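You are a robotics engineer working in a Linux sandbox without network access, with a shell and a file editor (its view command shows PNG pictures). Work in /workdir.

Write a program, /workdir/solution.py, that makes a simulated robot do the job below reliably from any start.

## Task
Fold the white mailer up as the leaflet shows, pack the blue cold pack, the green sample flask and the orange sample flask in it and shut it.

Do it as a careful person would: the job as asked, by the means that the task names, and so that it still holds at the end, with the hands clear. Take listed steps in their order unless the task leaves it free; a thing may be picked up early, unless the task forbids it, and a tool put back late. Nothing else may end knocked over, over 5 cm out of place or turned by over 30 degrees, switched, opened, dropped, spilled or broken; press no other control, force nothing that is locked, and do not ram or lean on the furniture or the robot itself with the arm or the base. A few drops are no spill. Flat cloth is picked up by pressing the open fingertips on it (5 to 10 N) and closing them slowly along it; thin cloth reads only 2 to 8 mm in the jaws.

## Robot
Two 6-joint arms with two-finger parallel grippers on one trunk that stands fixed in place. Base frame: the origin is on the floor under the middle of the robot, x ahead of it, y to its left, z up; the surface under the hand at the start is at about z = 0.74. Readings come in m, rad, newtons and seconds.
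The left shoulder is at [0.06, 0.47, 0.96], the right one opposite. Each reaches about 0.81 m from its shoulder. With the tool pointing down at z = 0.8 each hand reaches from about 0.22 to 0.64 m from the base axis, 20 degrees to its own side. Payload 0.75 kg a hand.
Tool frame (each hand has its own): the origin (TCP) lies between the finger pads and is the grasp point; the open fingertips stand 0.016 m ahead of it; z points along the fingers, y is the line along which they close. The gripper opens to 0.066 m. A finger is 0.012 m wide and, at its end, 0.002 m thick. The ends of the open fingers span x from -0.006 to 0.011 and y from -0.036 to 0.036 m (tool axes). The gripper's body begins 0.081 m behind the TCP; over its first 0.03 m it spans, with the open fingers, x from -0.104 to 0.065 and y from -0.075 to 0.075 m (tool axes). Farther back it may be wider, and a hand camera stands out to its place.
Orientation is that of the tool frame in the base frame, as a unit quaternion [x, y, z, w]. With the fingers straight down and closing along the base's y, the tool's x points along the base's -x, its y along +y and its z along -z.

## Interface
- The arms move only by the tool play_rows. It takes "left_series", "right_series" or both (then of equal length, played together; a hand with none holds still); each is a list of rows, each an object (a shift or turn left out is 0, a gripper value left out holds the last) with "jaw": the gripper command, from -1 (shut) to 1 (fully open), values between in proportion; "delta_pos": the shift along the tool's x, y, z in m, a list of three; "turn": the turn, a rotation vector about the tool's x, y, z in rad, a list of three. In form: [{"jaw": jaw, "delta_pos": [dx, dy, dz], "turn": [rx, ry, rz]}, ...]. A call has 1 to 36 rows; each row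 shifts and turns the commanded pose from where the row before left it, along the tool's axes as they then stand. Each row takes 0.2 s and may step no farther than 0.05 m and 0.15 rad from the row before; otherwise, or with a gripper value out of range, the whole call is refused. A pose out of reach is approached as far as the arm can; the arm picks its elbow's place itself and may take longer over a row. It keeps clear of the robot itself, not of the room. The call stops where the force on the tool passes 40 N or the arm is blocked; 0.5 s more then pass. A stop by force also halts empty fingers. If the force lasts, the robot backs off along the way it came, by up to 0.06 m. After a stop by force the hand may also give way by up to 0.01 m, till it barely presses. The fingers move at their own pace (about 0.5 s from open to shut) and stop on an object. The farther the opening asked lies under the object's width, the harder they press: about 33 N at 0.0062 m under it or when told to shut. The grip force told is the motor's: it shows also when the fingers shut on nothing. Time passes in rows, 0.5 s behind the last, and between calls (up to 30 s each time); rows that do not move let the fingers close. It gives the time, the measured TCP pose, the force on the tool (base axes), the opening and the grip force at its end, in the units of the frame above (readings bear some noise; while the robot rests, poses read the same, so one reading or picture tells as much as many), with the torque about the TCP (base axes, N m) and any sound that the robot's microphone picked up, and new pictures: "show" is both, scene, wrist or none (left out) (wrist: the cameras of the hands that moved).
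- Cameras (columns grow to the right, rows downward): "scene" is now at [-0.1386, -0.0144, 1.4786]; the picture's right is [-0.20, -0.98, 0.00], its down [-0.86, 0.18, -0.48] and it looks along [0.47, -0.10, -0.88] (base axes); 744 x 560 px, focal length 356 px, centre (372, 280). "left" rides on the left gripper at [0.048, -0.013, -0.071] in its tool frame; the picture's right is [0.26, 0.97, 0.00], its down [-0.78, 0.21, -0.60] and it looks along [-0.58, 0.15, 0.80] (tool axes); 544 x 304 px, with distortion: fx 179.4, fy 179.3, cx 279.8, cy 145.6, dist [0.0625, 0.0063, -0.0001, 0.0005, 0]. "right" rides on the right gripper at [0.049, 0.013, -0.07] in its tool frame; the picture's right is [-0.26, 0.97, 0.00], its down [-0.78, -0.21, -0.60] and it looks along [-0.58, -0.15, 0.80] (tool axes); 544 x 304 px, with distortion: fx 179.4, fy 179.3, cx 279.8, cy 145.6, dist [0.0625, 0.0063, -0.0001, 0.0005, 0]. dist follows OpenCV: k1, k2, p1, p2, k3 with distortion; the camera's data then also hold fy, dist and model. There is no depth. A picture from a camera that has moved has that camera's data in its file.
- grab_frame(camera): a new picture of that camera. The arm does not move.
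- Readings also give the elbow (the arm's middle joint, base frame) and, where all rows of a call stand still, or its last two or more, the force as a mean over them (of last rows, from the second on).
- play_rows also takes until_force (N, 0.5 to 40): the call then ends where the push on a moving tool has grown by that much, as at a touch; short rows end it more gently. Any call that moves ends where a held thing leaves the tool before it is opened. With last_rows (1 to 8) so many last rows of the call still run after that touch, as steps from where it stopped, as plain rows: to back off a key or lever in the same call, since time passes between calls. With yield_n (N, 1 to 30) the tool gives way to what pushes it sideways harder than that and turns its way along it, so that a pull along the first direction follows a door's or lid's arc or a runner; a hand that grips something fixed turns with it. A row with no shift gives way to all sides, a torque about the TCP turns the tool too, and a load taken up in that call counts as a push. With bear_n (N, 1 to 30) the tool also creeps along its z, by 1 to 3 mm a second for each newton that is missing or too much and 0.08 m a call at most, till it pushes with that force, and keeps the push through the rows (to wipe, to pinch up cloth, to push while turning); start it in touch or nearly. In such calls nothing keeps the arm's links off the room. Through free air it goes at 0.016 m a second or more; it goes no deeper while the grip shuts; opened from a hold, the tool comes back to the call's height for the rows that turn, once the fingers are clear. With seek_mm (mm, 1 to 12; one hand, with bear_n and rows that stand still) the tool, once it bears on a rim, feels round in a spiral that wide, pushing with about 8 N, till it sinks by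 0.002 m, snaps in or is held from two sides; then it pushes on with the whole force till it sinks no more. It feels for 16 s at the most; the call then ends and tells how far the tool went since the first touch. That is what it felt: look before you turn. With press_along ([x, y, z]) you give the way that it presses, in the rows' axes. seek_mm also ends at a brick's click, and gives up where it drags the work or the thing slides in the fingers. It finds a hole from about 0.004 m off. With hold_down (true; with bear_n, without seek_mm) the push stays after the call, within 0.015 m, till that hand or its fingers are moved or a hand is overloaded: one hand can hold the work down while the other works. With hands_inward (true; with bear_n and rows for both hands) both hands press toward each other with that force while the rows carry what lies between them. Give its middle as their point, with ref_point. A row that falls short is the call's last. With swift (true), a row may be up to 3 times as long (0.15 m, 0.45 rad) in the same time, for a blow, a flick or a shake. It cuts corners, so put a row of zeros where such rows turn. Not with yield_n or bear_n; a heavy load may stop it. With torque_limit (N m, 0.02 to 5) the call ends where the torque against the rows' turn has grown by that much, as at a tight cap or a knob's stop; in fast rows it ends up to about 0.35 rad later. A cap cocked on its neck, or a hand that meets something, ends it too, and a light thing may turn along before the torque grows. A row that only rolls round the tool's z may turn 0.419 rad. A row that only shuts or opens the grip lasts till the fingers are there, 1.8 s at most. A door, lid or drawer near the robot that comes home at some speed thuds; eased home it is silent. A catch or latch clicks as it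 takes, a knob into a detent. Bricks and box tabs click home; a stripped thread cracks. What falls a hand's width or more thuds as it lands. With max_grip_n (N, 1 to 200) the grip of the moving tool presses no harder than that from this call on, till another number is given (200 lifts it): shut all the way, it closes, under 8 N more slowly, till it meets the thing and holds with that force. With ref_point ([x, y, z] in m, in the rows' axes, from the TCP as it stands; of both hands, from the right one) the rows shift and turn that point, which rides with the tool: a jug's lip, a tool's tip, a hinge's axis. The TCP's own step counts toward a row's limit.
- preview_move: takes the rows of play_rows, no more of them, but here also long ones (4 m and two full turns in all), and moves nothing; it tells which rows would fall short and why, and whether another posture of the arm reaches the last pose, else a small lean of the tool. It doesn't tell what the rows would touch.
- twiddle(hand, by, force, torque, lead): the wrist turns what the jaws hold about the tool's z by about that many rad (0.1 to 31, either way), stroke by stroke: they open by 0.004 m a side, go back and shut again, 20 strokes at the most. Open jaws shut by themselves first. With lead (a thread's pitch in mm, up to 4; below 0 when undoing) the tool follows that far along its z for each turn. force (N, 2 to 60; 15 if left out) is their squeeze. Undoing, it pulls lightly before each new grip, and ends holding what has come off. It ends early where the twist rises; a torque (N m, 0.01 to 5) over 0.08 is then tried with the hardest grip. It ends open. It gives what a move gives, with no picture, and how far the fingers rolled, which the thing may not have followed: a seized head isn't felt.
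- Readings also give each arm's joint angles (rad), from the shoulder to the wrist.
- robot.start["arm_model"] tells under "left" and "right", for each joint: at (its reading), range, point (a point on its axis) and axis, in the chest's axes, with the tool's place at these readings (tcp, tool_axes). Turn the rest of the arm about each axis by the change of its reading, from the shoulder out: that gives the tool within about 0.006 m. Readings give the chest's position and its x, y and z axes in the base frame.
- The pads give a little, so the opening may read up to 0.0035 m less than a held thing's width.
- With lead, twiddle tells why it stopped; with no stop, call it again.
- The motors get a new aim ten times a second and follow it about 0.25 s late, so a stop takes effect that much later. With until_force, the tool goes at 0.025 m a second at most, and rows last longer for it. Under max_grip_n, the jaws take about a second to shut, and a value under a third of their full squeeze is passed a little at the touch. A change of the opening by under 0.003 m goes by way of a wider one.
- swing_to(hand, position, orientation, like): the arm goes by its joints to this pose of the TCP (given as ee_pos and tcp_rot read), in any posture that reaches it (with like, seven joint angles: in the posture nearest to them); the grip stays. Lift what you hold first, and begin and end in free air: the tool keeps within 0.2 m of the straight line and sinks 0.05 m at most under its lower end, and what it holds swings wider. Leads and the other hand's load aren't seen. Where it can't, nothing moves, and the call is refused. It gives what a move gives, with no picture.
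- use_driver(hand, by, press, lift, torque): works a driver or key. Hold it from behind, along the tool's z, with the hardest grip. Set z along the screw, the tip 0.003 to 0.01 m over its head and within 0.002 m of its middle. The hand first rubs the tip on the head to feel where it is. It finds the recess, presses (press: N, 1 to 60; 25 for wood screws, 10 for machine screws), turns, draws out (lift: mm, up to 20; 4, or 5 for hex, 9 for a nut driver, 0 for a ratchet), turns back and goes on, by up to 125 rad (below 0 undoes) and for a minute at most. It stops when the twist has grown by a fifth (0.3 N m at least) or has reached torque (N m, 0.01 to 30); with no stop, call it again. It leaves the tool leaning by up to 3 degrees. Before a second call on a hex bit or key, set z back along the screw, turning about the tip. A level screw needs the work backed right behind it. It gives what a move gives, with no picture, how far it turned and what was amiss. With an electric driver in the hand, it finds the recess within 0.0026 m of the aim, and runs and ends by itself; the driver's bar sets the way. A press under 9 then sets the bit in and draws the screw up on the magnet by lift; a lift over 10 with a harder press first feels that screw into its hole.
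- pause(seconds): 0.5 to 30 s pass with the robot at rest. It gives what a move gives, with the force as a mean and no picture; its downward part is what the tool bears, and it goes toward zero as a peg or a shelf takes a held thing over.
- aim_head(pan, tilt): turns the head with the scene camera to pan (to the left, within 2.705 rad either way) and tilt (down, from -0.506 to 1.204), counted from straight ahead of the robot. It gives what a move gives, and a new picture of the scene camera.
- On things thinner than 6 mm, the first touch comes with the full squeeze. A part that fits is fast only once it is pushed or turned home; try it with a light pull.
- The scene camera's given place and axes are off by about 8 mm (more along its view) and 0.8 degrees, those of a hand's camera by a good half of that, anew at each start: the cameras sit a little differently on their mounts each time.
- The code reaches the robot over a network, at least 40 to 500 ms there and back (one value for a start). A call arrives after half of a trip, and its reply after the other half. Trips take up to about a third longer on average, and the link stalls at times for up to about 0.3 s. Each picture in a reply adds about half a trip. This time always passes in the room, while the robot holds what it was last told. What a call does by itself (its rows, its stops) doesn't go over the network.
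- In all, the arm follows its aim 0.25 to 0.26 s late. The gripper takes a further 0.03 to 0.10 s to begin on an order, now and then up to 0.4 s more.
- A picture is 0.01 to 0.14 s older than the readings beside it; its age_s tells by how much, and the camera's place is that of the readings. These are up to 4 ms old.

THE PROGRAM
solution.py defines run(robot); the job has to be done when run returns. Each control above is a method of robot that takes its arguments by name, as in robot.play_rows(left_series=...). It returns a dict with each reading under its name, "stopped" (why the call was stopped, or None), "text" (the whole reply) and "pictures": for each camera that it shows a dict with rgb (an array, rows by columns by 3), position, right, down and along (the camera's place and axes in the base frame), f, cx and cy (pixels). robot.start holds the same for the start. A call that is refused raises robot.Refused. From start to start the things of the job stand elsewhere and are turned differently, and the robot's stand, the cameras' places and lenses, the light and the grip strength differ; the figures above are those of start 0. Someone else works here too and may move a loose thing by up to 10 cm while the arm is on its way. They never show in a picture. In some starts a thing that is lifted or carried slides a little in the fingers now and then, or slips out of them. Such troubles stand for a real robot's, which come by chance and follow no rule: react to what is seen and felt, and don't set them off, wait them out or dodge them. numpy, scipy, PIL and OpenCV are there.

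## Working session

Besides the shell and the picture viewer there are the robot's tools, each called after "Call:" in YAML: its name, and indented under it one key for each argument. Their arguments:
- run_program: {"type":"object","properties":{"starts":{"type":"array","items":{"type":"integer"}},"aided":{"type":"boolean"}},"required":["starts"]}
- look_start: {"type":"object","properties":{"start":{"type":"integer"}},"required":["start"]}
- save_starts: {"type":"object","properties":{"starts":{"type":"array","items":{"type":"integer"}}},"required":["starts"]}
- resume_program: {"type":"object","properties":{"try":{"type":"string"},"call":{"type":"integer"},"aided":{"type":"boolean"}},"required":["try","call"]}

Start 0 reads:
time_s: 0.0
left_ee_pos: [0.2873, -0.0108, 0.9962]
left_tcp_rot: [0.003, 1.0, 0.01, -0.006]
left_ft_force: [-1.0, -0.6, -0.1]
left_wrist_torque: [-0.02, 0.0, -0.02]
left_grip_width: 0.0661
left_gripper_force: 0.1
left_joint angles: [1.127, 0.709, 0.0, 0.703, 0.002, 1.754, 1.122]
left_elbow: [0.1638, 0.2519, 1.148]
right_ee_pos: [0.4213, -0.3745, 0.982]
right_tcp_rot: [-0.001, 1.0, -0.003, -0.01]
right_ft_force: [-0.5, -0.3, 0.6]
right_wrist_torque: [-0.03, -0.03, -0.03]
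right_grip_width: 0.0658
right_gripper_force: 0.0
right_joint angles: [0.258, 0.091, 0.0, 1.721, -0.002, 1.351, 0.257]
right_elbow: [0.1447, -0.4463, 1.2516]
chest position: [-0.0, 0.0002, 0.9602]
chest axes: [[1.0, 0.0, 0.0], [0.0, 1.0, 0.0], [0.0, 0.0, 1.0]]
head pan, tilt: [-0.206, 1.073]
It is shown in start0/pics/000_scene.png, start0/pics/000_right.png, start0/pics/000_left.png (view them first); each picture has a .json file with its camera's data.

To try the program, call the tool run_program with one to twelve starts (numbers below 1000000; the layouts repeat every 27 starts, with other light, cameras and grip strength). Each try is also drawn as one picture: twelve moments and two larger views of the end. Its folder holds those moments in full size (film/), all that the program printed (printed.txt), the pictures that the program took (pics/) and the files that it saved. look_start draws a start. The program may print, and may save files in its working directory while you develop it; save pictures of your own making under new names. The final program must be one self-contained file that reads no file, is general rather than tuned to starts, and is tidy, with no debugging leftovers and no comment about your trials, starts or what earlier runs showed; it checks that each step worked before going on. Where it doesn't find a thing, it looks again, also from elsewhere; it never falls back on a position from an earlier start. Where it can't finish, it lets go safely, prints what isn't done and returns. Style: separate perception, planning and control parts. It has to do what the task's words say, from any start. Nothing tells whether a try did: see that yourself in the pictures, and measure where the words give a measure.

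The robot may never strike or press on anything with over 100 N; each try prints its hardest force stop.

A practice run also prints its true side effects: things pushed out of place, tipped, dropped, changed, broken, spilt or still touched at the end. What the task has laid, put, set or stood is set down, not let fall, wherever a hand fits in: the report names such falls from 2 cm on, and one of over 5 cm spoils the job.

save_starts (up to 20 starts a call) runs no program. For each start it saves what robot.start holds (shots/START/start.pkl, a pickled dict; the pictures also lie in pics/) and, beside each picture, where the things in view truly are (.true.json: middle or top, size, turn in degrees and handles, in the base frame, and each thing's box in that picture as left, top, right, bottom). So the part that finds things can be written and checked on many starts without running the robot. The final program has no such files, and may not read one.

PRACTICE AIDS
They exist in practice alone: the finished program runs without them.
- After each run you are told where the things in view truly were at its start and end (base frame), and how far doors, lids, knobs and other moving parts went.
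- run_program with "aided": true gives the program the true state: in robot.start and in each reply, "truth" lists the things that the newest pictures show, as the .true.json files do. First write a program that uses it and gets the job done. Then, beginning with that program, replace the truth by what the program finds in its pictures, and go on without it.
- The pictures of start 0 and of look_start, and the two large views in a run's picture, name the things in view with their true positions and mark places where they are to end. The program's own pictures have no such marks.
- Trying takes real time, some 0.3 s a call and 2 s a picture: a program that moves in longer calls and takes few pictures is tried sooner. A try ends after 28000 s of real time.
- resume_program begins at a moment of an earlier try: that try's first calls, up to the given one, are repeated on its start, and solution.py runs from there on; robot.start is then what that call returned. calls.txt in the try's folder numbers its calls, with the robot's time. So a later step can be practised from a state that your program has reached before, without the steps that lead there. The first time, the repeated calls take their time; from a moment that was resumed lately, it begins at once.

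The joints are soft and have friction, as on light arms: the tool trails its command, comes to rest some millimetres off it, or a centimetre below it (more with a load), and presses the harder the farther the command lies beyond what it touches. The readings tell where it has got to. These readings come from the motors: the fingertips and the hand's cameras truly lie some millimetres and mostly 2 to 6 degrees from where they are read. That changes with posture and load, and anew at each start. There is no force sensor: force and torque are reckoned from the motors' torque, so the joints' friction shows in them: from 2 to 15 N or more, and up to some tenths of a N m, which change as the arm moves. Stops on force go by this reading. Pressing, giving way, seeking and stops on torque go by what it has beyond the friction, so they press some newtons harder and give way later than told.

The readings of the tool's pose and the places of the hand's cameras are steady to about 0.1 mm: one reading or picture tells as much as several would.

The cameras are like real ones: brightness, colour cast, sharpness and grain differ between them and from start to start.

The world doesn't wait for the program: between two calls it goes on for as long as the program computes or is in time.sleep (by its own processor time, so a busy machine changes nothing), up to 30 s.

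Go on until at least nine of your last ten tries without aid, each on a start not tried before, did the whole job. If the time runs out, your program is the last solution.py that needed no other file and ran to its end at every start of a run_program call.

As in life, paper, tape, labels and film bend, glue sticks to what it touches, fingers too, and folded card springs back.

```bash
cd /workdir; ls -laR . | head -60; cat start0/pics/*.json; nproc; free -g; python3 -c "import numpy, scipy, cv2, PIL, sys; print(sys.version, numpy.__version__, scipy.__version__, cv2.__version__)"
```

```text
.:
total 16
drwxr-xr-x  4 agent agent 4096 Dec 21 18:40 .
drwxr-xr-x 22 root  root  4096 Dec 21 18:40 ..
drwxr-xr-x  2 agent agent 4096 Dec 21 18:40 pics
drwxr-xr-x  3 agent agent 4096 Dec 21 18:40 start0

./pics:
total 8
drwxr-xr-x 2 agent agent 4096 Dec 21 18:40 .
drwxr-xr-x 4 agent agent 4096 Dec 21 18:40 ..

./start0:
total 12
drwxr-xr-x 3 agent agent 4096 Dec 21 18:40 .
drwxr-xr-x 4 agent agent 4096 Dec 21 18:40 ..
drwxr-xr-x 2 agent agent 4096 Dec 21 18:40 pics

./start0/pics:
total 1028
drwxr-xr-x 2 agent agent   4096 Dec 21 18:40 .
drwxr-xr-x 3 agent agent   4096 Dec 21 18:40 ..
-rw-r--r-- 1 agent agent    276 Jan  1  1970 000_left.json
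-rw-r--r-- 1 agent agent 218313 Jan  1  1970 000_left.png
-rw-r--r-- 1 agent agent    278 Jan  1  1970 000_right.json
-rw-r--r-- 1 agent agent 214044 Jan  1  1970 000_right.png
-rw-r--r-- 1 agent agent    200 Jan  1  1970 000_scene.json
-rw-r--r-- 1 agent agent 593489 Jan  1  1970 000_scene.png
{"position": [0.2403, -0.0244, 1.0675], "right": [-0.2496, 0.968, 0.0235], "down": [0.7839, 0.1878, 0.5919], "along": [0.5687, 0.1661, -0.8057], "f": 179.4, "cx": 279.8, "cy": 145.6, "fy": 179.3, "dist": [0.0625, 0.0063, -0.0001, 0.0005, 0], "model": "radial", "age_s": 0.038}{"position": [0.3742, -0.361, 1.0522], "right": [0.2549, 0.9669, -0.0114], "down": [0.7874, -0.2008, 0.5829], "along": [0.5613, -0.1576, -0.8124], "f": 179.4, "cx": 279.8, "cy": 145.6, "fy": 179.3, "dist": [0.0625, 0.0063, -0.0001, 0.0005, 0], "model": "radial", "age_s": 0.033}{"position": [-0.1386, -0.0144, 1.4786], "right": [-0.2049, -0.9788, 0.0], "down": [-0.8603, 0.1801, -0.4769], "along": [0.4668, -0.0977, -0.879], "f": 355.5, "cx": 372.0, "cy": 280.0, "age_s": 0.038}2
               total        used        free      shared  buff/cache   available
Mem:               3           0           3           0           0           3
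Swap:              0           0           0
3.13.15 (main, Aug  5 2026, 12:25:43) [GCC 15.3.0] 2.3.5 1.16.1 4.12.0
```

View /workdir/start0/pics/000_scene.png

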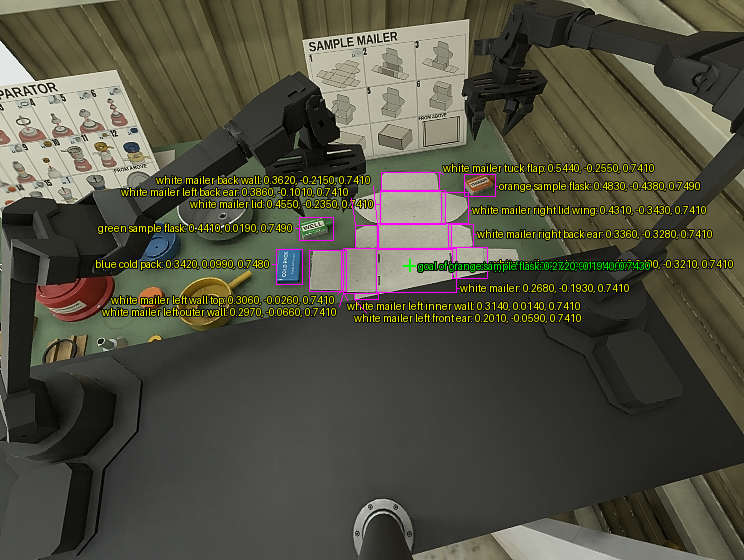

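View /workdir/start0/pics/000_right.png

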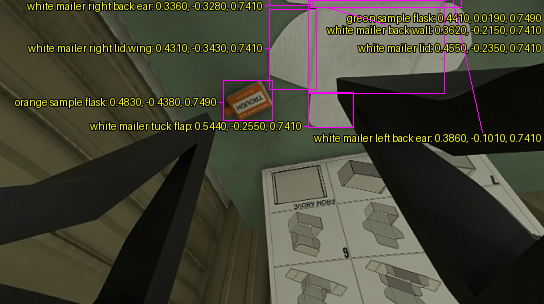

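View /workdir/start0/pics/000_left.png

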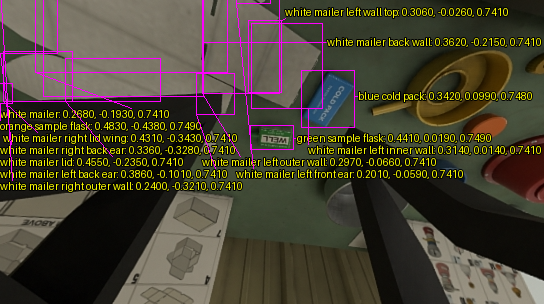

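Call:
save_starts:
  starts: [0,1,2,3,4,5,6,7,8,9,10,11,12,13,14,15,16,17,18,19]

```text
shots/0: start.pkl, pics/000_scene.true.json, pics/000_right.true.json, pics/000_left.true.json
shots/1: start.pkl, pics/000_scene.true.json, pics/000_right.true.json, pics/000_left.true.json
shots/2: start.pkl, pics/000_scene.true.json, pics/000_right.true.json, pics/000_left.true.json
shots/3: start.pkl, pics/000_scene.true.json, pics/000_right.true.json, pics/000_left.true.json
shots/4: start.pkl, pics/000_scene.true.json, pics/000_right.true.json, pics/000_left.true.json
shots/5: start.pkl, pics/000_scene.true.json, pics/000_right.true.json, pics/000_left.true.json
shots/6: start.pkl, pics/000_scene.true.json, pics/000_right.true.json, pics/000_left.true.json
shots/7: start.pkl, pics/000_scene.true.json, pics/000_right.true.json, pics/000_left.true.json
shots/8: start.pkl, pics/000_scene.true.json, pics/000_right.true.json, pics/000_left.true.json
shots/9: start.pkl, pics/000_scene.true.json, pics/000_right.true.json, pics/000_left.true.json
shots/10: start.pkl, pics/000_scene.true.json, pics/000_right.true.json, pics/000_left.true.json
shots/11: start.pkl, pics/000_scene.true.json, pics/000_right.true.json, pics/000_left.true.json
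shots/12: start.pkl, pics/000_scene.true.json, pics/000_right.true.json, pics/000_left.true.json
shots/13: start.pkl, pics/000_scene.true.json, pics/000_right.true.json, pics/000_left.true.json
shots/14: start.pkl, pics/000_scene.true.json, pics/000_right.true.json, pics/000_left.true.json
shots/15: start.pkl, pics/000_scene.true.json, pics/000_right.true.json, pics/000_left.true.json
shots/16: start.pkl, pics/000_scene.true.json, pics/000_right.true.json, pics/000_left.true.json
shots/17: start.pkl, pics/000_scene.true.json, pics/000_right.true.json, pics/000_left.true.json
shots/18: start.pkl, pics/000_scene.true.json, pics/000_right.true.json, pics/000_left.true.json
shots/19: start.pkl, pics/000_scene.true.json, pics/000_right.true.json, pics/000_left.true.json
```

Call:
save_starts:
  starts: [20,21,22,23,24,25,26]

```text
shots/20: start.pkl, pics/000_scene.true.json, pics/000_right.true.json, pics/000_left.true.json
shots/21: start.pkl, pics/000_scene.true.json, pics/000_right.true.json, pics/000_left.true.json
shots/22: start.pkl, pics/000_scene.true.json, pics/000_right.true.json, pics/000_left.true.json
shots/23: start.pkl, pics/000_scene.true.json, pics/000_right.true.json, pics/000_left.true.json
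shots/24: start.pkl, pics/000_scene.true.json, pics/000_right.true.json, pics/000_left.true.json
shots/25: start.pkl, pics/000_scene.true.json, pics/000_right.true.json, pics/000_left.true.json
shots/26: start.pkl, pics/000_scene.true.json, pics/000_right.true.json, pics/000_left.true.json
```

```bash
cd /workdir; ls shots/0 shots/0/pics; cat shots/0/pics/000_scene.true.json; python3 -c "
import pickle
d=pickle.load(open('shots/0/start.pkl','rb'))
for k,v in d.items():
    if k=='pictures':
        for c,p in v.items(): print(c,{a:(b if a!='rgb' else b.shape) for a,b in p.items()})
    else: print(k,v)
"
```

```text
shots/0:
pics
start.pkl

shots/0/pics:
000_left.json
000_left.png
000_left.true.json
000_right.json
000_right.png
000_right.true.json
000_scene.json
000_scene.png
000_scene.true.json
{"time_s": 0.0, "things": [{"name": "white mailer", "centre": [0.268, -0.193, 0.741], "size": [0.186, 0.118, 0.003], "yaw": -103.0, "tilt": 0, "foot_top_z": [0.74, 0.743], "box": [376, 248, 456, 292]}, {"name": "blue cold pack", "centre": [0.342, 0.099, 0.748], "size": [0.09, 0.055, 0.017], "yaw": -10.0, "tilt": 0, "foot_top_z": [0.74, 0.757], "box": [276, 249, 302, 284]}, {"name": "white mailer inside", "top": [0.272, -0.194, 0.743], "size": [0.142, 0.091], "yaw": -103.0}, {"name": "green sample flask", "centre": [0.441, 0.019, 0.749], "size": [0.082, 0.045, 0.018], "yaw": -83.0, "tilt": 0, "foot_top_z": [0.74, 0.758], "box": [299, 217, 333, 240]}, {"name": "orange sample flask", "centre": [0.483, -0.438, 0.749], "size": [0.082, 0.045, 0.018], "yaw": -77.0, "tilt": 0, "foot_top_z": [0.74, 0.758], "box": [464, 174, 495, 196]}, {"name": "white mailer right lid wing", "centre": [0.431, -0.343, 0.741], "handles": [[0.435, -0.374, 0.741]], "moves": "turns", "axis": [-0.98, 0.22, 0.0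], "pivot": [0.435, -0.315, 0.741], "now": 0.0, "shut_open": [90.0, 0.0], "box": [441, 192, 468, 223]}, {"name": "white mailer left wall top", "centre": [0.306, -0.026, 0.741], "moves": "turns", "axis": [0.98, -0.22, 0.0], "pivot": [0.305, -0.029, 0.741], "now": 0.0, "shut_open": [90.0, 0.0], "box": [341, 250, 346, 291]}, {"name": "white mailer left inner wall", "centre": [0.314, 0.014, 0.741], "handles": [[0.321, 0.042, 0.741]], "moves": "turns", "axis": [0.98, -0.22, 0.0], "pivot": [0.306, -0.023, 0.741], "now": 0.0, "shut_open": [90.0, 0.0], "box": [309, 250, 343, 291]}, {"name": "white mailer right back ear", "centre": [0.336, -0.328, 0.741], "handles": [[0.327, -0.347, 0.741]], "moves": "turns", "axis": [-0.98, 0.22, 0.0], "pivot": [0.343, -0.302, 0.741], "now": 0.0, "shut_open": [90.0, 0.0], "box": [448, 224, 473, 247]}, {"name": "white mailer left outer wall", "centre": [0.297, -0.066, 0.741], "moves": "turns", "axis": [0.98, -0.22, 0.0], "pivot": [0.289, -0.102, 0.741], "now": -0.0, "shut_open": [90.0, 0.0], "box": [343, 248, 376, 293]}, {"name": "white mailer left front ear", "centre": [0.201, -0.059, 0.741], "handles": [[0.209, -0.04, 0.741]], "moves": "turns", "axis": [0.98, -0.22, 0.0], "pivot": [0.193, -0.084, 0.741], "now": -0.0, "shut_open": [90.0, 0.0], "box": [354, 293, 378, 299]}, {"name": "white mailer lid", "centre": [0.455, -0.235, 0.741], "moves": "turns", "axis": [-0.22, -0.98, 0.0], "pivot": [0.399, -0.223, 0.741], "now": -0.0, "shut_open": [90.0, 0.0], "box": [380, 190, 445, 224]}, {"name": "white mailer left back ear", "centre": [0.386, -0.101, 0.741], "handles": [[0.387, -0.08, 0.741]], "moves": "turns", "axis": [0.98, -0.22, 0.0], "pivot": [0.383, -0.127, 0.741], "now": 0.0, "shut_open": [90.0, 0.0], "box": [355, 225, 378, 248]}, {"name": "white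 mailer back wall", "centre": [0.362, -0.215, 0.741], "moves": "turns", "axis": [-0.22, -0.98, 0.0], "pivot": [0.326, -0.206, 0.741], "now": -0.0, "shut_open": [90.0, 0.0], "box": [377, 223, 451, 249]}, {"name": "white mailer tuck flap", "centre": [0.544, -0.255, 0.741], "handles": [[0.569, -0.261, 0.741]], "moves": "turns", "axis": [-0.22, -0.98, 0.0], "pivot": [0.511, -0.248, 0.741], "now": -0.0, "shut_open": [90.0, 0.0], "box": [381, 172, 439, 191]}, {"name": "white mailer right outer wall", "centre": [0.24, -0.321, 0.741], "moves": "turns", "axis": [-0.98, 0.22, 0.0], "pivot": [0.248, -0.284, 0.741], "now": -0.0, "shut_open": [90.0, 0.0], "box": [452, 247, 487, 278]}]}stopped None
text time_s: 0.0
left_ee_pos: [0.2873, -0.0108, 0.9962]
left_tcp_rot: [0.003, 1.0, 0.01, -0.006]
left_ft_force: [-1.0, -0.6, -0.1]
left_wrist_torque: [-0.02, 0.0, -0.02]
left_grip_width: 0.0661
left_gripper_force: 0.1
left_joint angles: [1.127, 0.709, 0.0, 0.703, 0.002, 1.754, 1.122]
left_elbow: [0.1638, 0.2519, 1.148]
right_ee_pos: [0.4213, -0.3745, 0.982]
right_tcp_rot: [-0.001, 1.0, -0.003, -0.01]
right_ft_force: [-0.5, -0.3, 0.6]
right_wrist_torque: [-0.03, -0.03, -0.03]
right_grip_width: 0.0658
right_gripper_force: 0.0
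right_joint angles: [0.258, 0.091, 0.0, 1.721, -0.002, 1.351, 0.257]
right_elbow: [0.1447, -0.4463, 1.2516]
chest position: [-0.0, 0.0002, 0.9602]
chest axes: [[1.0, 0.0, 0.0], [0.0, 1.0, 0.0], [0.0, 0.0, 1.0]]
head pan, tilt: [-0.206, 1.073]
time_s 0.0
left_ee_pos [0.2873, -0.0108, 0.9962]
left_tcp_rot [0.003, 1.0, 0.01, -0.006]
left_ft_force [-1.0, -0.6, -0.1]
left_wrist_torque [-0.02, 0.0, -0.02]
left_grip_width 0.0661
left_gripper_force 0.1
left_joint angles [1.127, 0.709, 0.0, 0.703, 0.002, 1.754, 1.122]
left_elbow [0.1638, 0.2519, 1.148]
right_ee_pos [0.4213, -0.3745, 0.982]
right_tcp_rot [-0.001, 1.0, -0.003, -0.01]
right_ft_force [-0.5, -0.3, 0.6]
right_wrist_torque [-0.03, -0.03, -0.03]
right_grip_width 0.0658
right_gripper_force 0.0
right_joint angles [0.258, 0.091, 0.0, 1.721, -0.002, 1.351, 0.257]
right_elbow [0.1447, -0.4463, 1.2516]
chest position [-0.0, 0.0002, 0.9602]
chest axes [[1.0, 0.0, 0.0], [0.0, 1.0, 0.0], [0.0, 0.0, 1.0]]
head pan, tilt [-0.206, 1.073]
scene {'position': array([-0.1386, -0.0144,  1.4786]), 'right': array([-0.2049, -0.9788,  0.    ]), 'down': array([-0.8603,  0.1801, -0.4769]), 'along': array([ 0.4668, -0.0977, -0.879 ]), 'f': 355.5, 'cx': 372.0, 'cy': 280.0, 'age_s': 0.038, 'rgb': (560, 744, 3)}
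right {'position': array([ 0.3742, -0.361 ,  1.0522]), 'right': array([ 0.2549,  0.9669, -0.0114]), 'down': array([ 0.7874, -0.2008,  0.5829]), 'along': array([ 0.5613, -0.1576, -0.8124]), 'f': 179.4, 'cx': 279.8, 'cy': 145.6, 'fy': 179.3, 'dist': array([ 0.0625,  0.0063, -0.0001,  0.0005,  0.    ]), 'model': 'radial', 'age_s': 0.033, 'rgb': (304, 544, 3)}
left {'position': array([ 0.2403, -0.0244,  1.0675]), 'right': array([-0.2496,  0.968 ,  0.0235]), 'down': array([0.7839, 0.1878, 0.5919]), 'along': array([ 0.5687,  0.1661, -0.8057]), 'f': 179.4, 'cx': 279.8, 'cy': 145.6, 'fy': 179.3, 'dist': array([ 0.0625,  0.0063, -0.0001,  0.0005,  0.    ]), 'model': 'radial', 'age_s': 0.038, 'rgb': (304, 544, 3)}
arm_model {'left': {'at': [1.12836, 0.70895, 0.0, 0.70407, 0.00209, 1.75318, 1.12155], 'range': [[-3.05433, 3.05433], [-1.81514, 1.22173], [0.0, 0.0], [0.03491, 3.10669], [-3.05433, 3.05433], [-1.8326, 2.19911], [-3.05433, 3.05433]], 'point': [[0.06, 0.47, -0.0481], [0.06, 0.47, 0.0], [0.06, 0.47, 0.0], [0.163, 0.2526, 0.1889], [0.2476, 0.0741, 0.2203], [0.2898, -0.0151, 0.236], [0.2885, -0.0129, 0.1313]], 'axis': [[0.0, 0.0, -1.0], [0.9037, 0.4282, 0.0], [0.0, 0.0, 0.0], [0.9037, 0.4282, 0.0], [-0.4229, 0.8925, -0.157], [0.9038, 0.4279, -0.0021], [0.0125, -0.0215, 0.9997]], 'slides': [False, False, False, False, False, False, False], 'tcp': [0.2874, -0.0108, 0.0363], 'tool_axes': [[-0.9999, 0.0062, 0.0118], [0.0064, 0.9998, 0.0214], [-0.0117, 0.0215, -0.9997]]}, 'right': {'at': [0.25901, 0.09111, 0.0, 1.72072, -0.00122, 1.35088, 0.25726], 'range': [[-3.05433, 3.05433], [-1.81514, 1.22173], [0.0, 0.0], [0.03491, 3.10669], [-3.05433, 3.05433], [-1.8326, 2.19911], [-3.05433, 3.05433]], 'point': [[0.06, -0.47, -0.048], [0.06, -0.47, 0.0], [0.06, -0.47, 0.0], [0.1437, -0.4478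, 0.2933], [0.3315, -0.3981, 0.2456], [0.4253, -0.3732, 0.2217], [0.4232, -0.3739, 0.117]], 'axis': [[0.0, 0.0, 1.0], [-0.2561, 0.9666, 0.0], [0.0, 0.0, 0.0], [-0.2561, 0.9666, 0.0], [0.9387, 0.2487, -0.2388], [-0.2564, 0.9666, -0.0011], [-0.0202, -0.0065, -0.9998]], 'slides': [False, False, False, False, False, False, False], 'tcp': [0.4214, -0.3745, 0.022], 'tool_axes': [[-0.9998, -0.0012, 0.0194], [-0.0014, 1.0, -0.0065], [-0.0194, -0.0065, -0.9998]]}}
```

```bash
cd /workdir; mkdir -p tmp; python3 -c "
import pickle, numpy as np, cv2
from PIL import Image
ims=[]
for s in range(27):
    d=pickle.load(open(f'shots/{s}/start.pkl','rb'))
    im=d['pictures']['scene']['rgb'].copy()
    cv2.putText(im,str(s),(10,540),0,1.5,(255,255,0),3)
    ims.append(im)
for k in range(0,27,6):
    a=ims[k:k+6]
    while len(a)<6: a.append(np.zeros_like(a[0]))
    Image.fromarray(np.vstack([np.hstack(a[:3]),np.hstack(a[3:])])).save(f'tmp/m{k}.png')
d=pickle.load(open('shots/0/start.pkl','rb'))
im=d['pictures']['scene']['rgb']
Image.fromarray(im[10:160,290:490]).resize((1400,1050),Image.LANCZOS).save('tmp/leaf.png')
Image.fromarray(im[150:320,260:540]).resize((1400,850),Image.LANCZOS).save('tmp/blank.png')
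"
```

```text
(no output)
```

View /workdir/tmp/leaf.png

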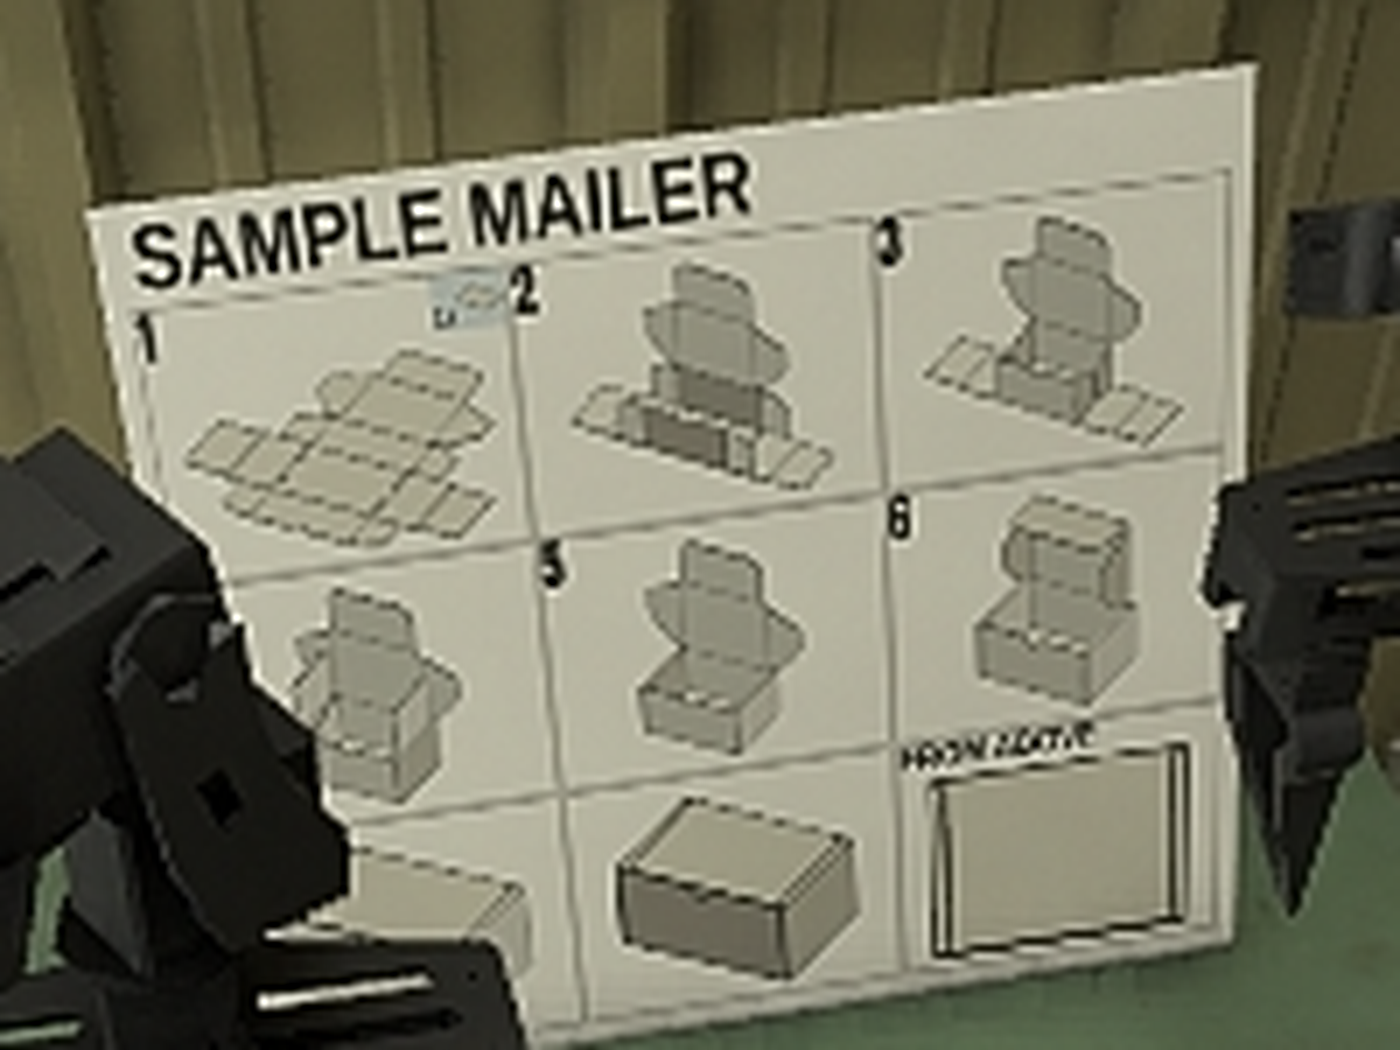

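View /workdir/tmp/blank.png

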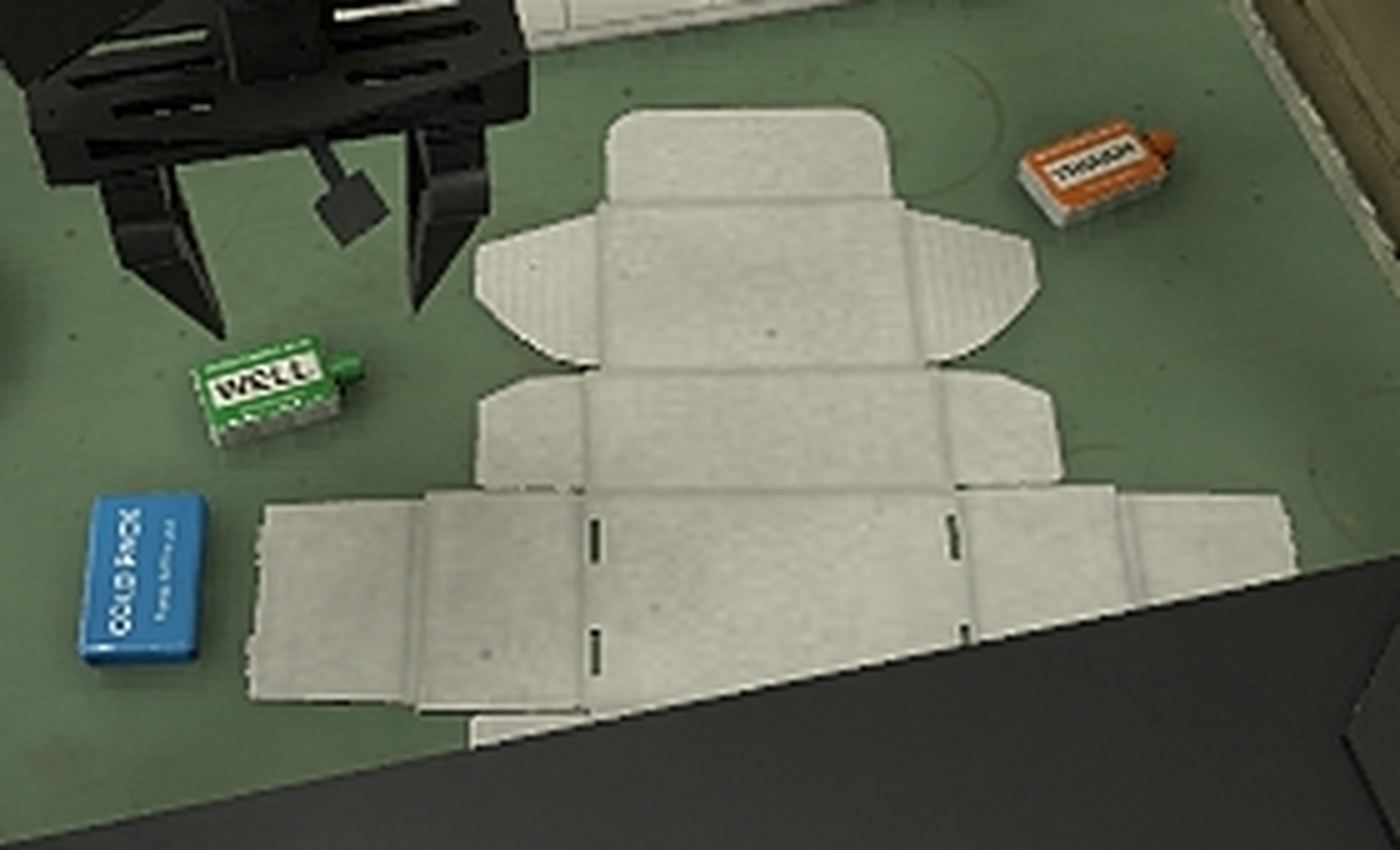

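View /workdir/tmp/m0.png

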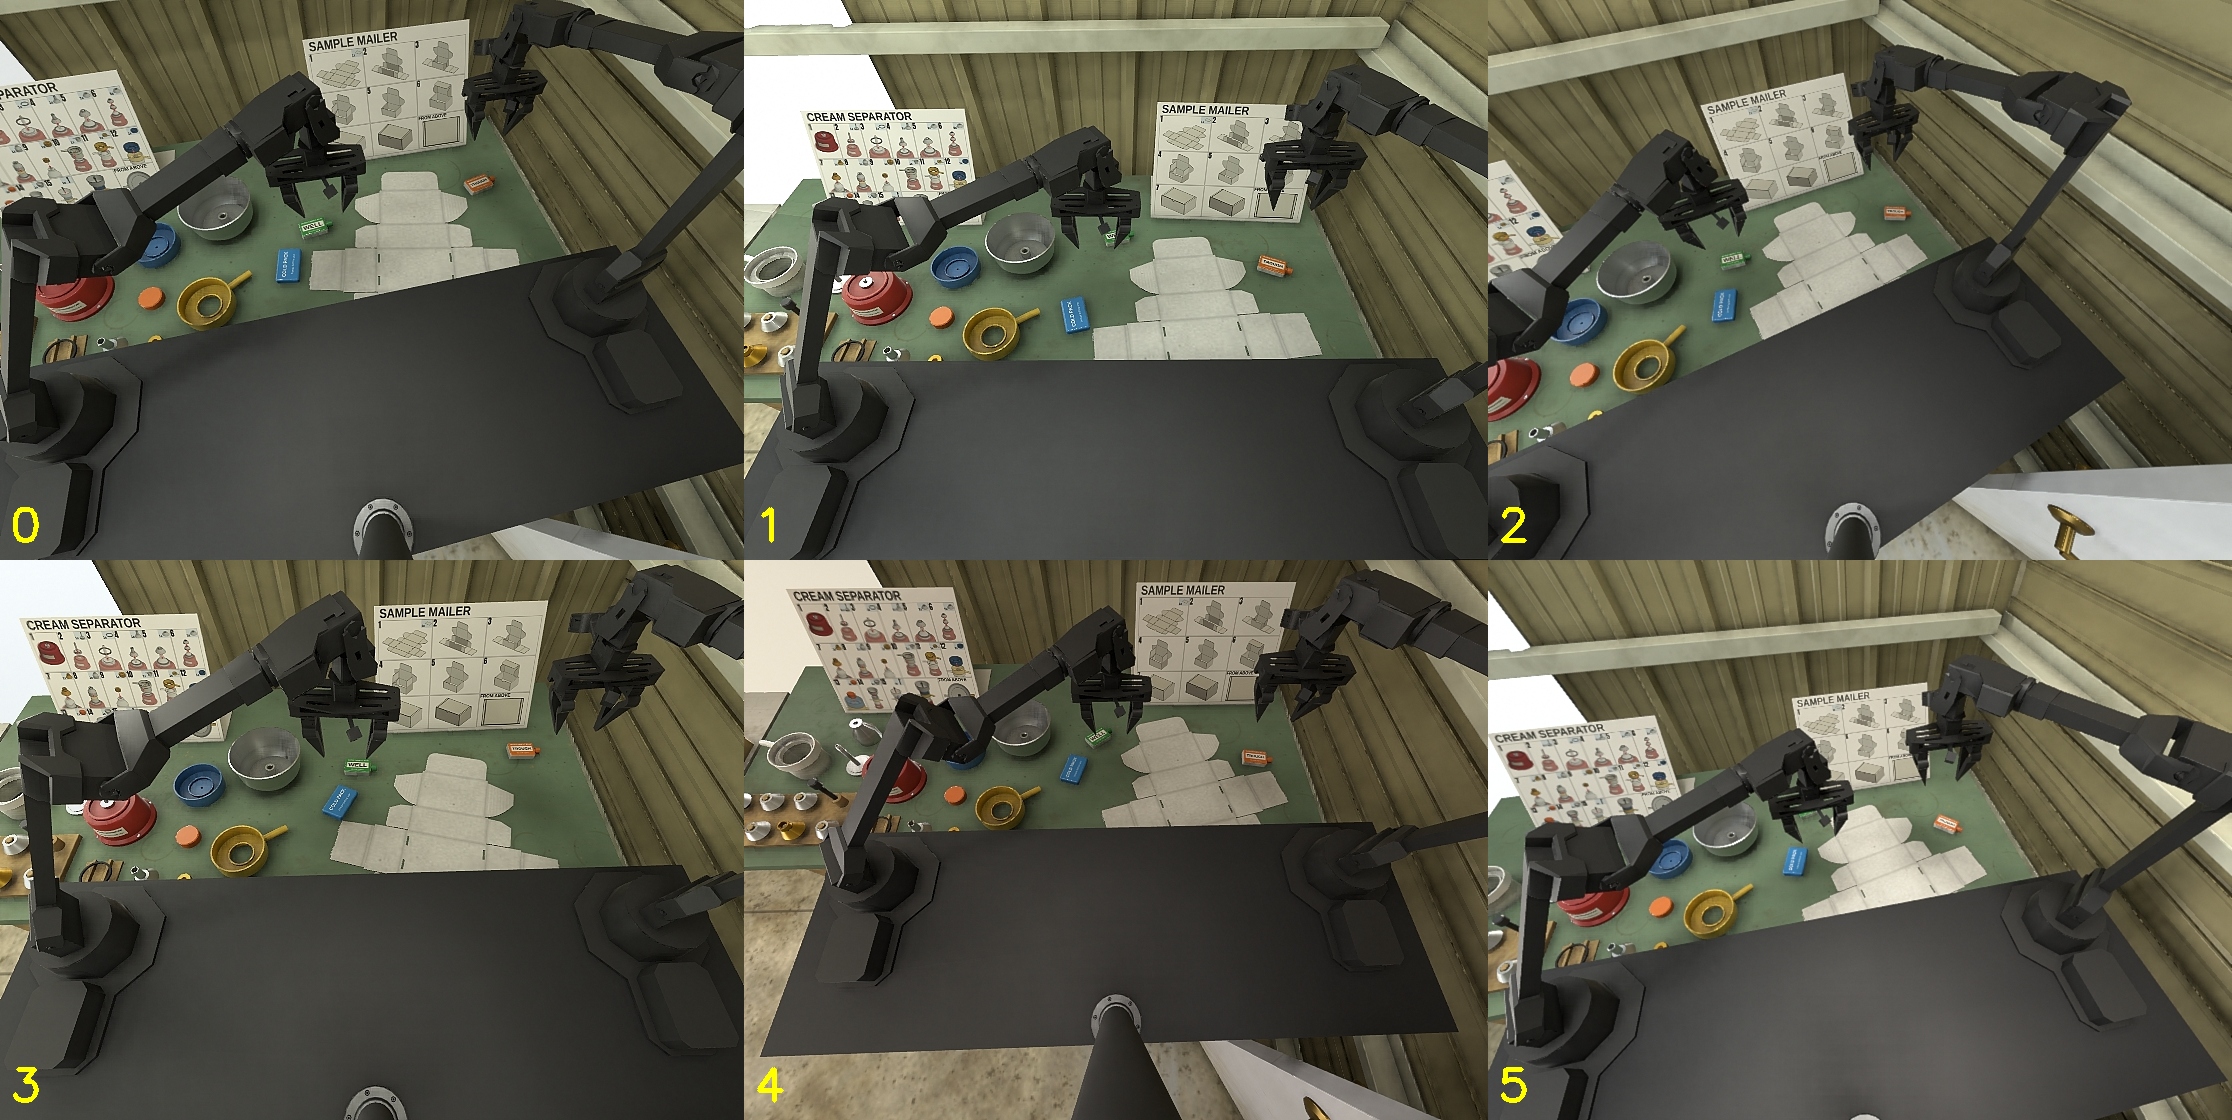

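```bash
cd /workdir; cat > tmp/geo.py <<'E'
import json, numpy as np, pickle, collections
acc=collections.defaultdict(list)
for s in range(27):
    T={}
    for c in ['scene','left','right']:
        for t in json.load(open(f'shots/{s}/pics/000_{c}.true.json'))['things']: T[t['name']]=t
    m=T['white mailer']; c=np.array(m['centre']); yaw=np.radians(m['yaw']+90)
    R=np.array([[np.cos(yaw),np.sin(yaw),0],[-np.sin(yaw),np.cos(yaw),0],[0,0,1]])
    d=pickle.load(open(f'shots/{s}/start.pkl','rb'))
    print(s,m['centre'],m['size'],m['yaw']+90, *[ (n[:4],T[n]['centre'][:2],T[n]['yaw']) for n in ['blue cold pack','green sample flask','orange sample flask'] if n in T], d['chest position'])
    for n,t in T.items():
        if 'pivot' in t:
            acc[n].append(np.r_[R@(np.array(t['centre'])-c),R@(np.array(t['pivot'])-c),R@np.array(t['axis']), R@(np.array(t.get('handles',[c])[0])-c)])
        elif 'top' in t: acc[n].append(np.r_[R@(np.array(t['top'])-c),t['size']])
        else: acc['other '+n].append(np.r_[R@(np.array(t['centre'])-c), t['size']])
np.set_printoptions(precision=4,suppress=True,linewidth=200)
for n,a in sorted(acc.items()):
    a=np.array(a); print(n,len(a),a.mean(0),'sd',a.std(0)[:2])
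E
python3 tmp/geo.py
```

```text
0 [0.268, -0.193, 0.741] [0.186, 0.118, 0.003] -13.0 ('blue', [0.342, 0.099], -10.0) ('gree', [0.441, 0.019], -83.0) ('oran', [0.483, -0.438], -77.0) [-0.0, 0.0002, 0.9602]
1 [0.264, -0.191, 0.741] [0.186, 0.118, 0.003] 4.0 ('blue', [0.332, 0.104], 13.0) ('gree', [0.582, 0.0], -74.0) ('oran', [0.471, -0.399], -113.0) [0.0001, 0.0, 0.9601]
2 [0.281, -0.218, 0.741] [0.186, 0.118, 0.003] 3.0 ('blue', [0.355, 0.085], -21.0) ('gree', [0.485, 0.019], -100.0) ('oran', [0.426, -0.479], -119.0) [-0.0001, 0.0002, 0.9602]
3 [0.251, -0.166, 0.741] [0.186, 0.118, 0.003] -14.0 ('blue', [0.414, 0.066], -27.0) ('gree', [0.525, 0.015], -95.0) ('oran', [0.567, -0.419], -91.0) [-0.0003, 0.0001, 0.9602]
4 [0.281, -0.23, 0.741] [0.186, 0.118, 0.003] 14.0 ('blue', [0.406, 0.1], -18.0) ('gree', [0.523, 0.026], -53.0) ('oran', [0.432, -0.425], -99.0) [0.0001, -0.0, 0.9599]
5 [0.253, -0.186, 0.741] [0.186, 0.118, 0.003] 12.0 ('blue', [0.399, 0.07], -16.0) ('gree', [0.589, 0.01], -73.0) ('oran', [0.437, -0.397], -132.0) [-0.0001, 0.0001, 0.9599]
6 [0.263, -0.204, 0.741] [0.186, 0.118, 0.003] -1.0 ('blue', [0.353, 0.103], -2.0) ('gree', [0.52, 0.022], -88.0) ('oran', [0.414, -0.417], -76.0) [-0.0, 0.0001, 0.9598]
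7 [0.264, -0.211, 0.741] [0.186, 0.118, 0.003] -19.0 ('blue', [0.339, 0.108], 8.0) ('gree', [0.528, -0.074], -98.0) ('oran', [0.515, -0.454], -75.0) [0.0, 0.0002, 0.96]
8 [0.316, -0.193, 0.741] [0.186, 0.118, 0.003] 0.0 ('blue', [0.401, 0.081], -8.0) ('gree', [0.533, 0.053], -84.0) ('oran', [0.6, -0.402], -77.0) [0.0001, -0.0, 0.9601]
9 [0.305, -0.211, 0.741] [0.186, 0.118, 0.003] 9.0 ('blue', [0.386, 0.087], -21.0) ('gree', [0.511, 0.048], -105.0) ('oran', [0.444, -0.449], -114.0) [0.0, 0.0001, 0.9601]
10 [0.267, -0.203, 0.741] [0.186, 0.118, 0.003] -21.0 ('blue', [0.404, 0.1], -4.0) ('gree', [0.524, -0.016], -99.0) ('oran', [0.52, -0.485], -129.0) [0.0, -0.0, 0.9599]
11 [0.284, -0.203, 0.741] [0.186, 0.118, 0.003] 10.0 ('blue', [0.348, 0.092], -22.0) ('gree', [0.458, 0.056], -54.0) ('oran', [0.501, -0.425], -112.0) [-0.0001, 0.0001, 0.9599]
12 [0.283, -0.229, 0.741] [0.186, 0.118, 0.003] -11.0 ('blue', [0.413, 0.09], 28.0) ('gree', [0.537, 0.027], -93.0) ('oran', [0.542, -0.462], -80.0) [0.0001, -0.0002, 0.96]
13 [0.295, -0.243, 0.741] [0.186, 0.118, 0.003] -2.0 ('blue', [0.355, 0.093], 11.0) ('gree', [0.508, -0.024], -65.0) ('oran', [0.545, -0.453], -124.0) [0.0002, 0.0001, 0.96]
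14 [0.305, -0.209, 0.741] [0.186, 0.118, 0.003] 0.0 ('blue', [0.378, 0.101], -3.0) ('gree', [0.512, 0.029], -82.0) ('oran', [0.556, -0.465], -121.0) [-0.0001, 0.0, 0.9599]
15 [0.259, -0.212, 0.741] [0.186, 0.118, 0.003] 15.0 ('blue', [0.411, 0.067], -23.0) ('gree', [0.589, 0.0], -82.0) ('oran', [0.558, -0.398], -108.0) [-0.0001, -0.0001, 0.9602]
16 [0.282, -0.19, 0.741] [0.186, 0.118, 0.003] 16.0 ('blue', [0.41, 0.106], -11.0) ('gree', [0.511, 0.045], -74.0) ('oran', [0.501, -0.394], -79.0) [0.0001, 0.0, 0.9598]
17 [0.275, -0.233, 0.741] [0.186, 0.118, 0.003] 8.0 ('blue', [0.444, 0.109], -2.0) ('gree', [0.553, -0.033], -50.0) ('oran', [0.421, -0.457], -93.0) [-0.0001, -0.0, 0.96]
18 [0.295, -0.201, 0.741] [0.186, 0.118, 0.003] 10.0 ('blue', [0.383, 0.081], -4.0) ('gree', [0.537, 0.043], -108.0) ('oran', [0.467, -0.375], -78.0) [0.0002, 0.0001, 0.9598]
19 [0.258, -0.173, 0.741] [0.186, 0.118, 0.003] 11.0 ('blue', [0.354, 0.087], -25.0) ('gree', [0.567, 0.027], -102.0) ('oran', [0.47, -0.416], -99.0) [0.0002, -0.0, 0.96]
20 [0.276, -0.197, 0.741] [0.186, 0.118, 0.003] -21.0 ('blue', [0.383, 0.09], 5.0) ('gree', [0.517, 0.012], -105.0) ('oran', [0.526, -0.476], -72.0) [-0.0001, -0.0001, 0.96]
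21 [0.274, -0.229, 0.741] [0.186, 0.118, 0.003] -4.0 ('blue', [0.361, 0.088], -22.0) ('gree', [0.532, 0.008], -87.0) ('oran', [0.411, -0.445], -103.0) [0.0001, -0.0001, 0.96]
22 [0.264, -0.199, 0.741] [0.186, 0.118, 0.003] -11.0 ('blue', [0.396, 0.098], -4.0) ('gree', [0.589, -0.066], -67.0) ('oran', [0.576, -0.459], -131.0) [-0.0001, 0.0, 0.9602]
23 [0.295, -0.217, 0.741] [0.186, 0.118, 0.003] -11.0 ('blue', [0.387, 0.08], -4.0) ('gree', [0.564, 0.019], -99.0) ('oran', [0.56, -0.441], -111.0) [0.0, 0.0001, 0.9599]
24 [0.263, -0.211, 0.741] [0.186, 0.118, 0.003] 5.0 ('blue', [0.421, 0.094], 29.0) ('gree', [0.611, -0.045], -76.0) ('oran', [0.421, -0.44], -63.0) [0.0, 0.0001, 0.96]
25 [0.281, -0.241, 0.741] [0.186, 0.118, 0.003] -19.0 ('blue', [0.377, 0.101], 1.0) ('gree', [0.468, -0.009], -90.0) ('oran', [0.555, -0.483], -68.0) [-0.0002, -0.0, 0.96]
26 [0.32, -0.253, 0.741] [0.186, 0.118, 0.003] 2.0 ('blue', [0.36, 0.106], 9.0) ('gree', [0.436, -0.045], -82.0) ('oran', [0.555, -0.473], -74.0) [-0.0001, -0.0, 0.9599]
other blue cold pack 27 [0.0952 0.2964 0.007  0.09   0.055  0.017 ] sd [0.0721 0.0355]
other green sample flask 27 [0.2426 0.2138 0.008  0.082  0.045  0.018 ] sd [0.0742 0.0503]
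other milk tank 3 [0.2066 0.4374 0.041  0.17   0.17   0.085 ] sd [0.0994 0.0619]
other orange sample flask 27 [ 0.223  -0.2147  0.008   0.082   0.045   0.018 ] sd [0.086  0.0381]
other white mailer 27 [0.    0.    0.    0.186 0.118 0.003] sd [0. 0.]
other yellow cream spout 3 [-0.0316  0.4537  0.019   0.173   0.116   0.04  ] sd [0.0765 0.0026]
white mailer back wall 25 [ 0.0967 -0.      0.      0.0591 -0.0002  0.      0.0012 -1.0007  0.      0.      0.      0.    ] sd [0.0004 0.0007]
white mailer front wall 5 [-0.0962 -0.0002  0.     -0.059   0.      0.      0.0004  0.9999  0.      0.      0.      0.    ] sd [0.0004 0.0003]
white mailer inside 27 [ 0.0041 -0.0001  0.002   0.142   0.091 ] sd [0.0002 0.0004]
white mailer left back ear 22 [0.0951 0.1164 0.     0.0972 0.09   0.     1.0011 0.0006 0.     0.0912 0.1369 0.    ] sd [0.0005 0.0007]
white mailer left front ear 11 [-0.0955  0.1161  0.     -0.0975  0.0897  0.      1.0004  0.0039  0.     -0.0915  0.1366  0.    ] sd [0.0004 0.0006]
white mailer left inner wall 27 [-0.0001  0.212   0.     -0.0001  0.1749  0.      1.0007  0.0011  0.     -0.0002  0.2415  0.    ] sd [0.0011 0.0003]
white mailer left lid wing 13 [0.191  0.1101 0.     0.1897 0.082  0.     1.0011 0.0002 0.     0.2021 0.1401 0.    ] sd [0.0007 0.0013]
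white mailer left outer wall 27 [-0.0001  0.131   0.      0.      0.0933  0.      1.0007  0.0011  0.      0.      0.      0.    ] sd [0.0007 0.0003]
white mailer left wall top 27 [-0.0002  0.1718  0.     -0.0002  0.1683  0.      1.0007  0.0011  0.      0.      0.      0.    ] sd [0.0008 0.0004]
white mailer lid 14 [ 0.1916 -0.      0.      0.1339 -0.0002  0.      0.0009 -1.0012  0.      0.      0.      0.    ] sd [0.0003 0.0008]
white mailer right back ear 26 [ 0.0953 -0.1164  0.      0.0973 -0.0899  0.     -1.0008 -0.0011  0.      0.0914 -0.1369  0.    ] sd [0.0008 0.0006]
white mailer right front ear 6 [-0.095  -0.1161  0.     -0.0972 -0.0897  0.     -0.9993  0.0018  0.     -0.0913 -0.1367  0.    ] sd [0.0007 0.0004]
white mailer right inner wall 18 [-0.0001 -0.2122  0.     -0.0001 -0.1752  0.     -1.0005  0.      0.     -0.0001 -0.2414  0.    ] sd [0.001  0.0004]
white mailer right lid wing 18 [ 0.1912 -0.1097  0.      0.1898 -0.0817  0.     -1.0007 -0.0018  0.      0.2021 -0.1398  0.    ] sd [0.0008 0.0008]
white mailer right outer wall 24 [ 0.0002 -0.1311  0.      0.0001 -0.0933  0.     -1.0006 -0.0011  0.      0.      0.      0.    ] sd [0.0008 0.0004]
white mailer right wall top 23 [-0.0001 -0.172   0.      0.0001 -0.1683  0.     -1.0005 -0.0002  0.      0.      0.      0.    ] sd [0.0009 0.0005]
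white mailer tuck flap 5 [ 0.2827  0.0002  0.      0.2487  0.      0.      0.0007 -1.0009  0.      0.3087  0.0002  0.    ] sd [0.0003 0.0015]
```

Call:
look_start:
  start: 3

```text
time_s: 0.0
left_ee_pos: [0.287, 0.0317, 1.057]
left_tcp_rot: [0.003, 1.0, 0.011, -0.005]
left_ft_force: [0.5, -0.4, 0.3]
left_wrist_torque: [0.01, 0.01, -0.01]
left_grip_width: 0.0661
left_gripper_force: 0.0
left_joint angles: [1.093, 0.546, 0.0, 0.784, 0.002, 1.834, 1.086]
left_elbow: [0.1537, 0.2866, 1.1844]
right_ee_pos: [0.3391, -0.3512, 1.0488]
right_tcp_rot: [-0.002, 1.0, -0.004, -0.009]
right_ft_force: [-0.1, -0.2, 0.4]
right_wrist_torque: [0.04, 0.02, -0.02]
right_grip_width: 0.0663
right_gripper_force: 0.1
right_joint angles: [0.401, -0.171, 0.0, 1.799, 0.0, 1.532, 0.398]
right_elbow: [0.0673, -0.4672, 1.2655]
chest position: [-0.0003, 0.0001, 0.9602]
chest axes: [[1.0, 0.0, 0.0], [0.0, 1.0, 0.0], [0.0, 0.0, 1.0]]
head pan, tilt: [-0.037, 1.009]
pictures: runs/003_start3/pics/000_scene.png, runs/003_start3/pics/000_right.png, runs/003_start3/pics/000_left.png
```

```bash
cd /workdir; python3 -c "
import pickle, numpy as np, cv2
from PIL import Image
for s in [1,3]:
    d=pickle.load(open(f'shots/{s}/start.pkl','rb'))
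    a=np.hstack([d['pictures'][c]['rgb'] for c in ['left','right']])
    Image.fromarray(a).resize((2176,608),Image.LANCZOS).save(f'tmp/w{s}.png')
"
```

```text
(no output)
```

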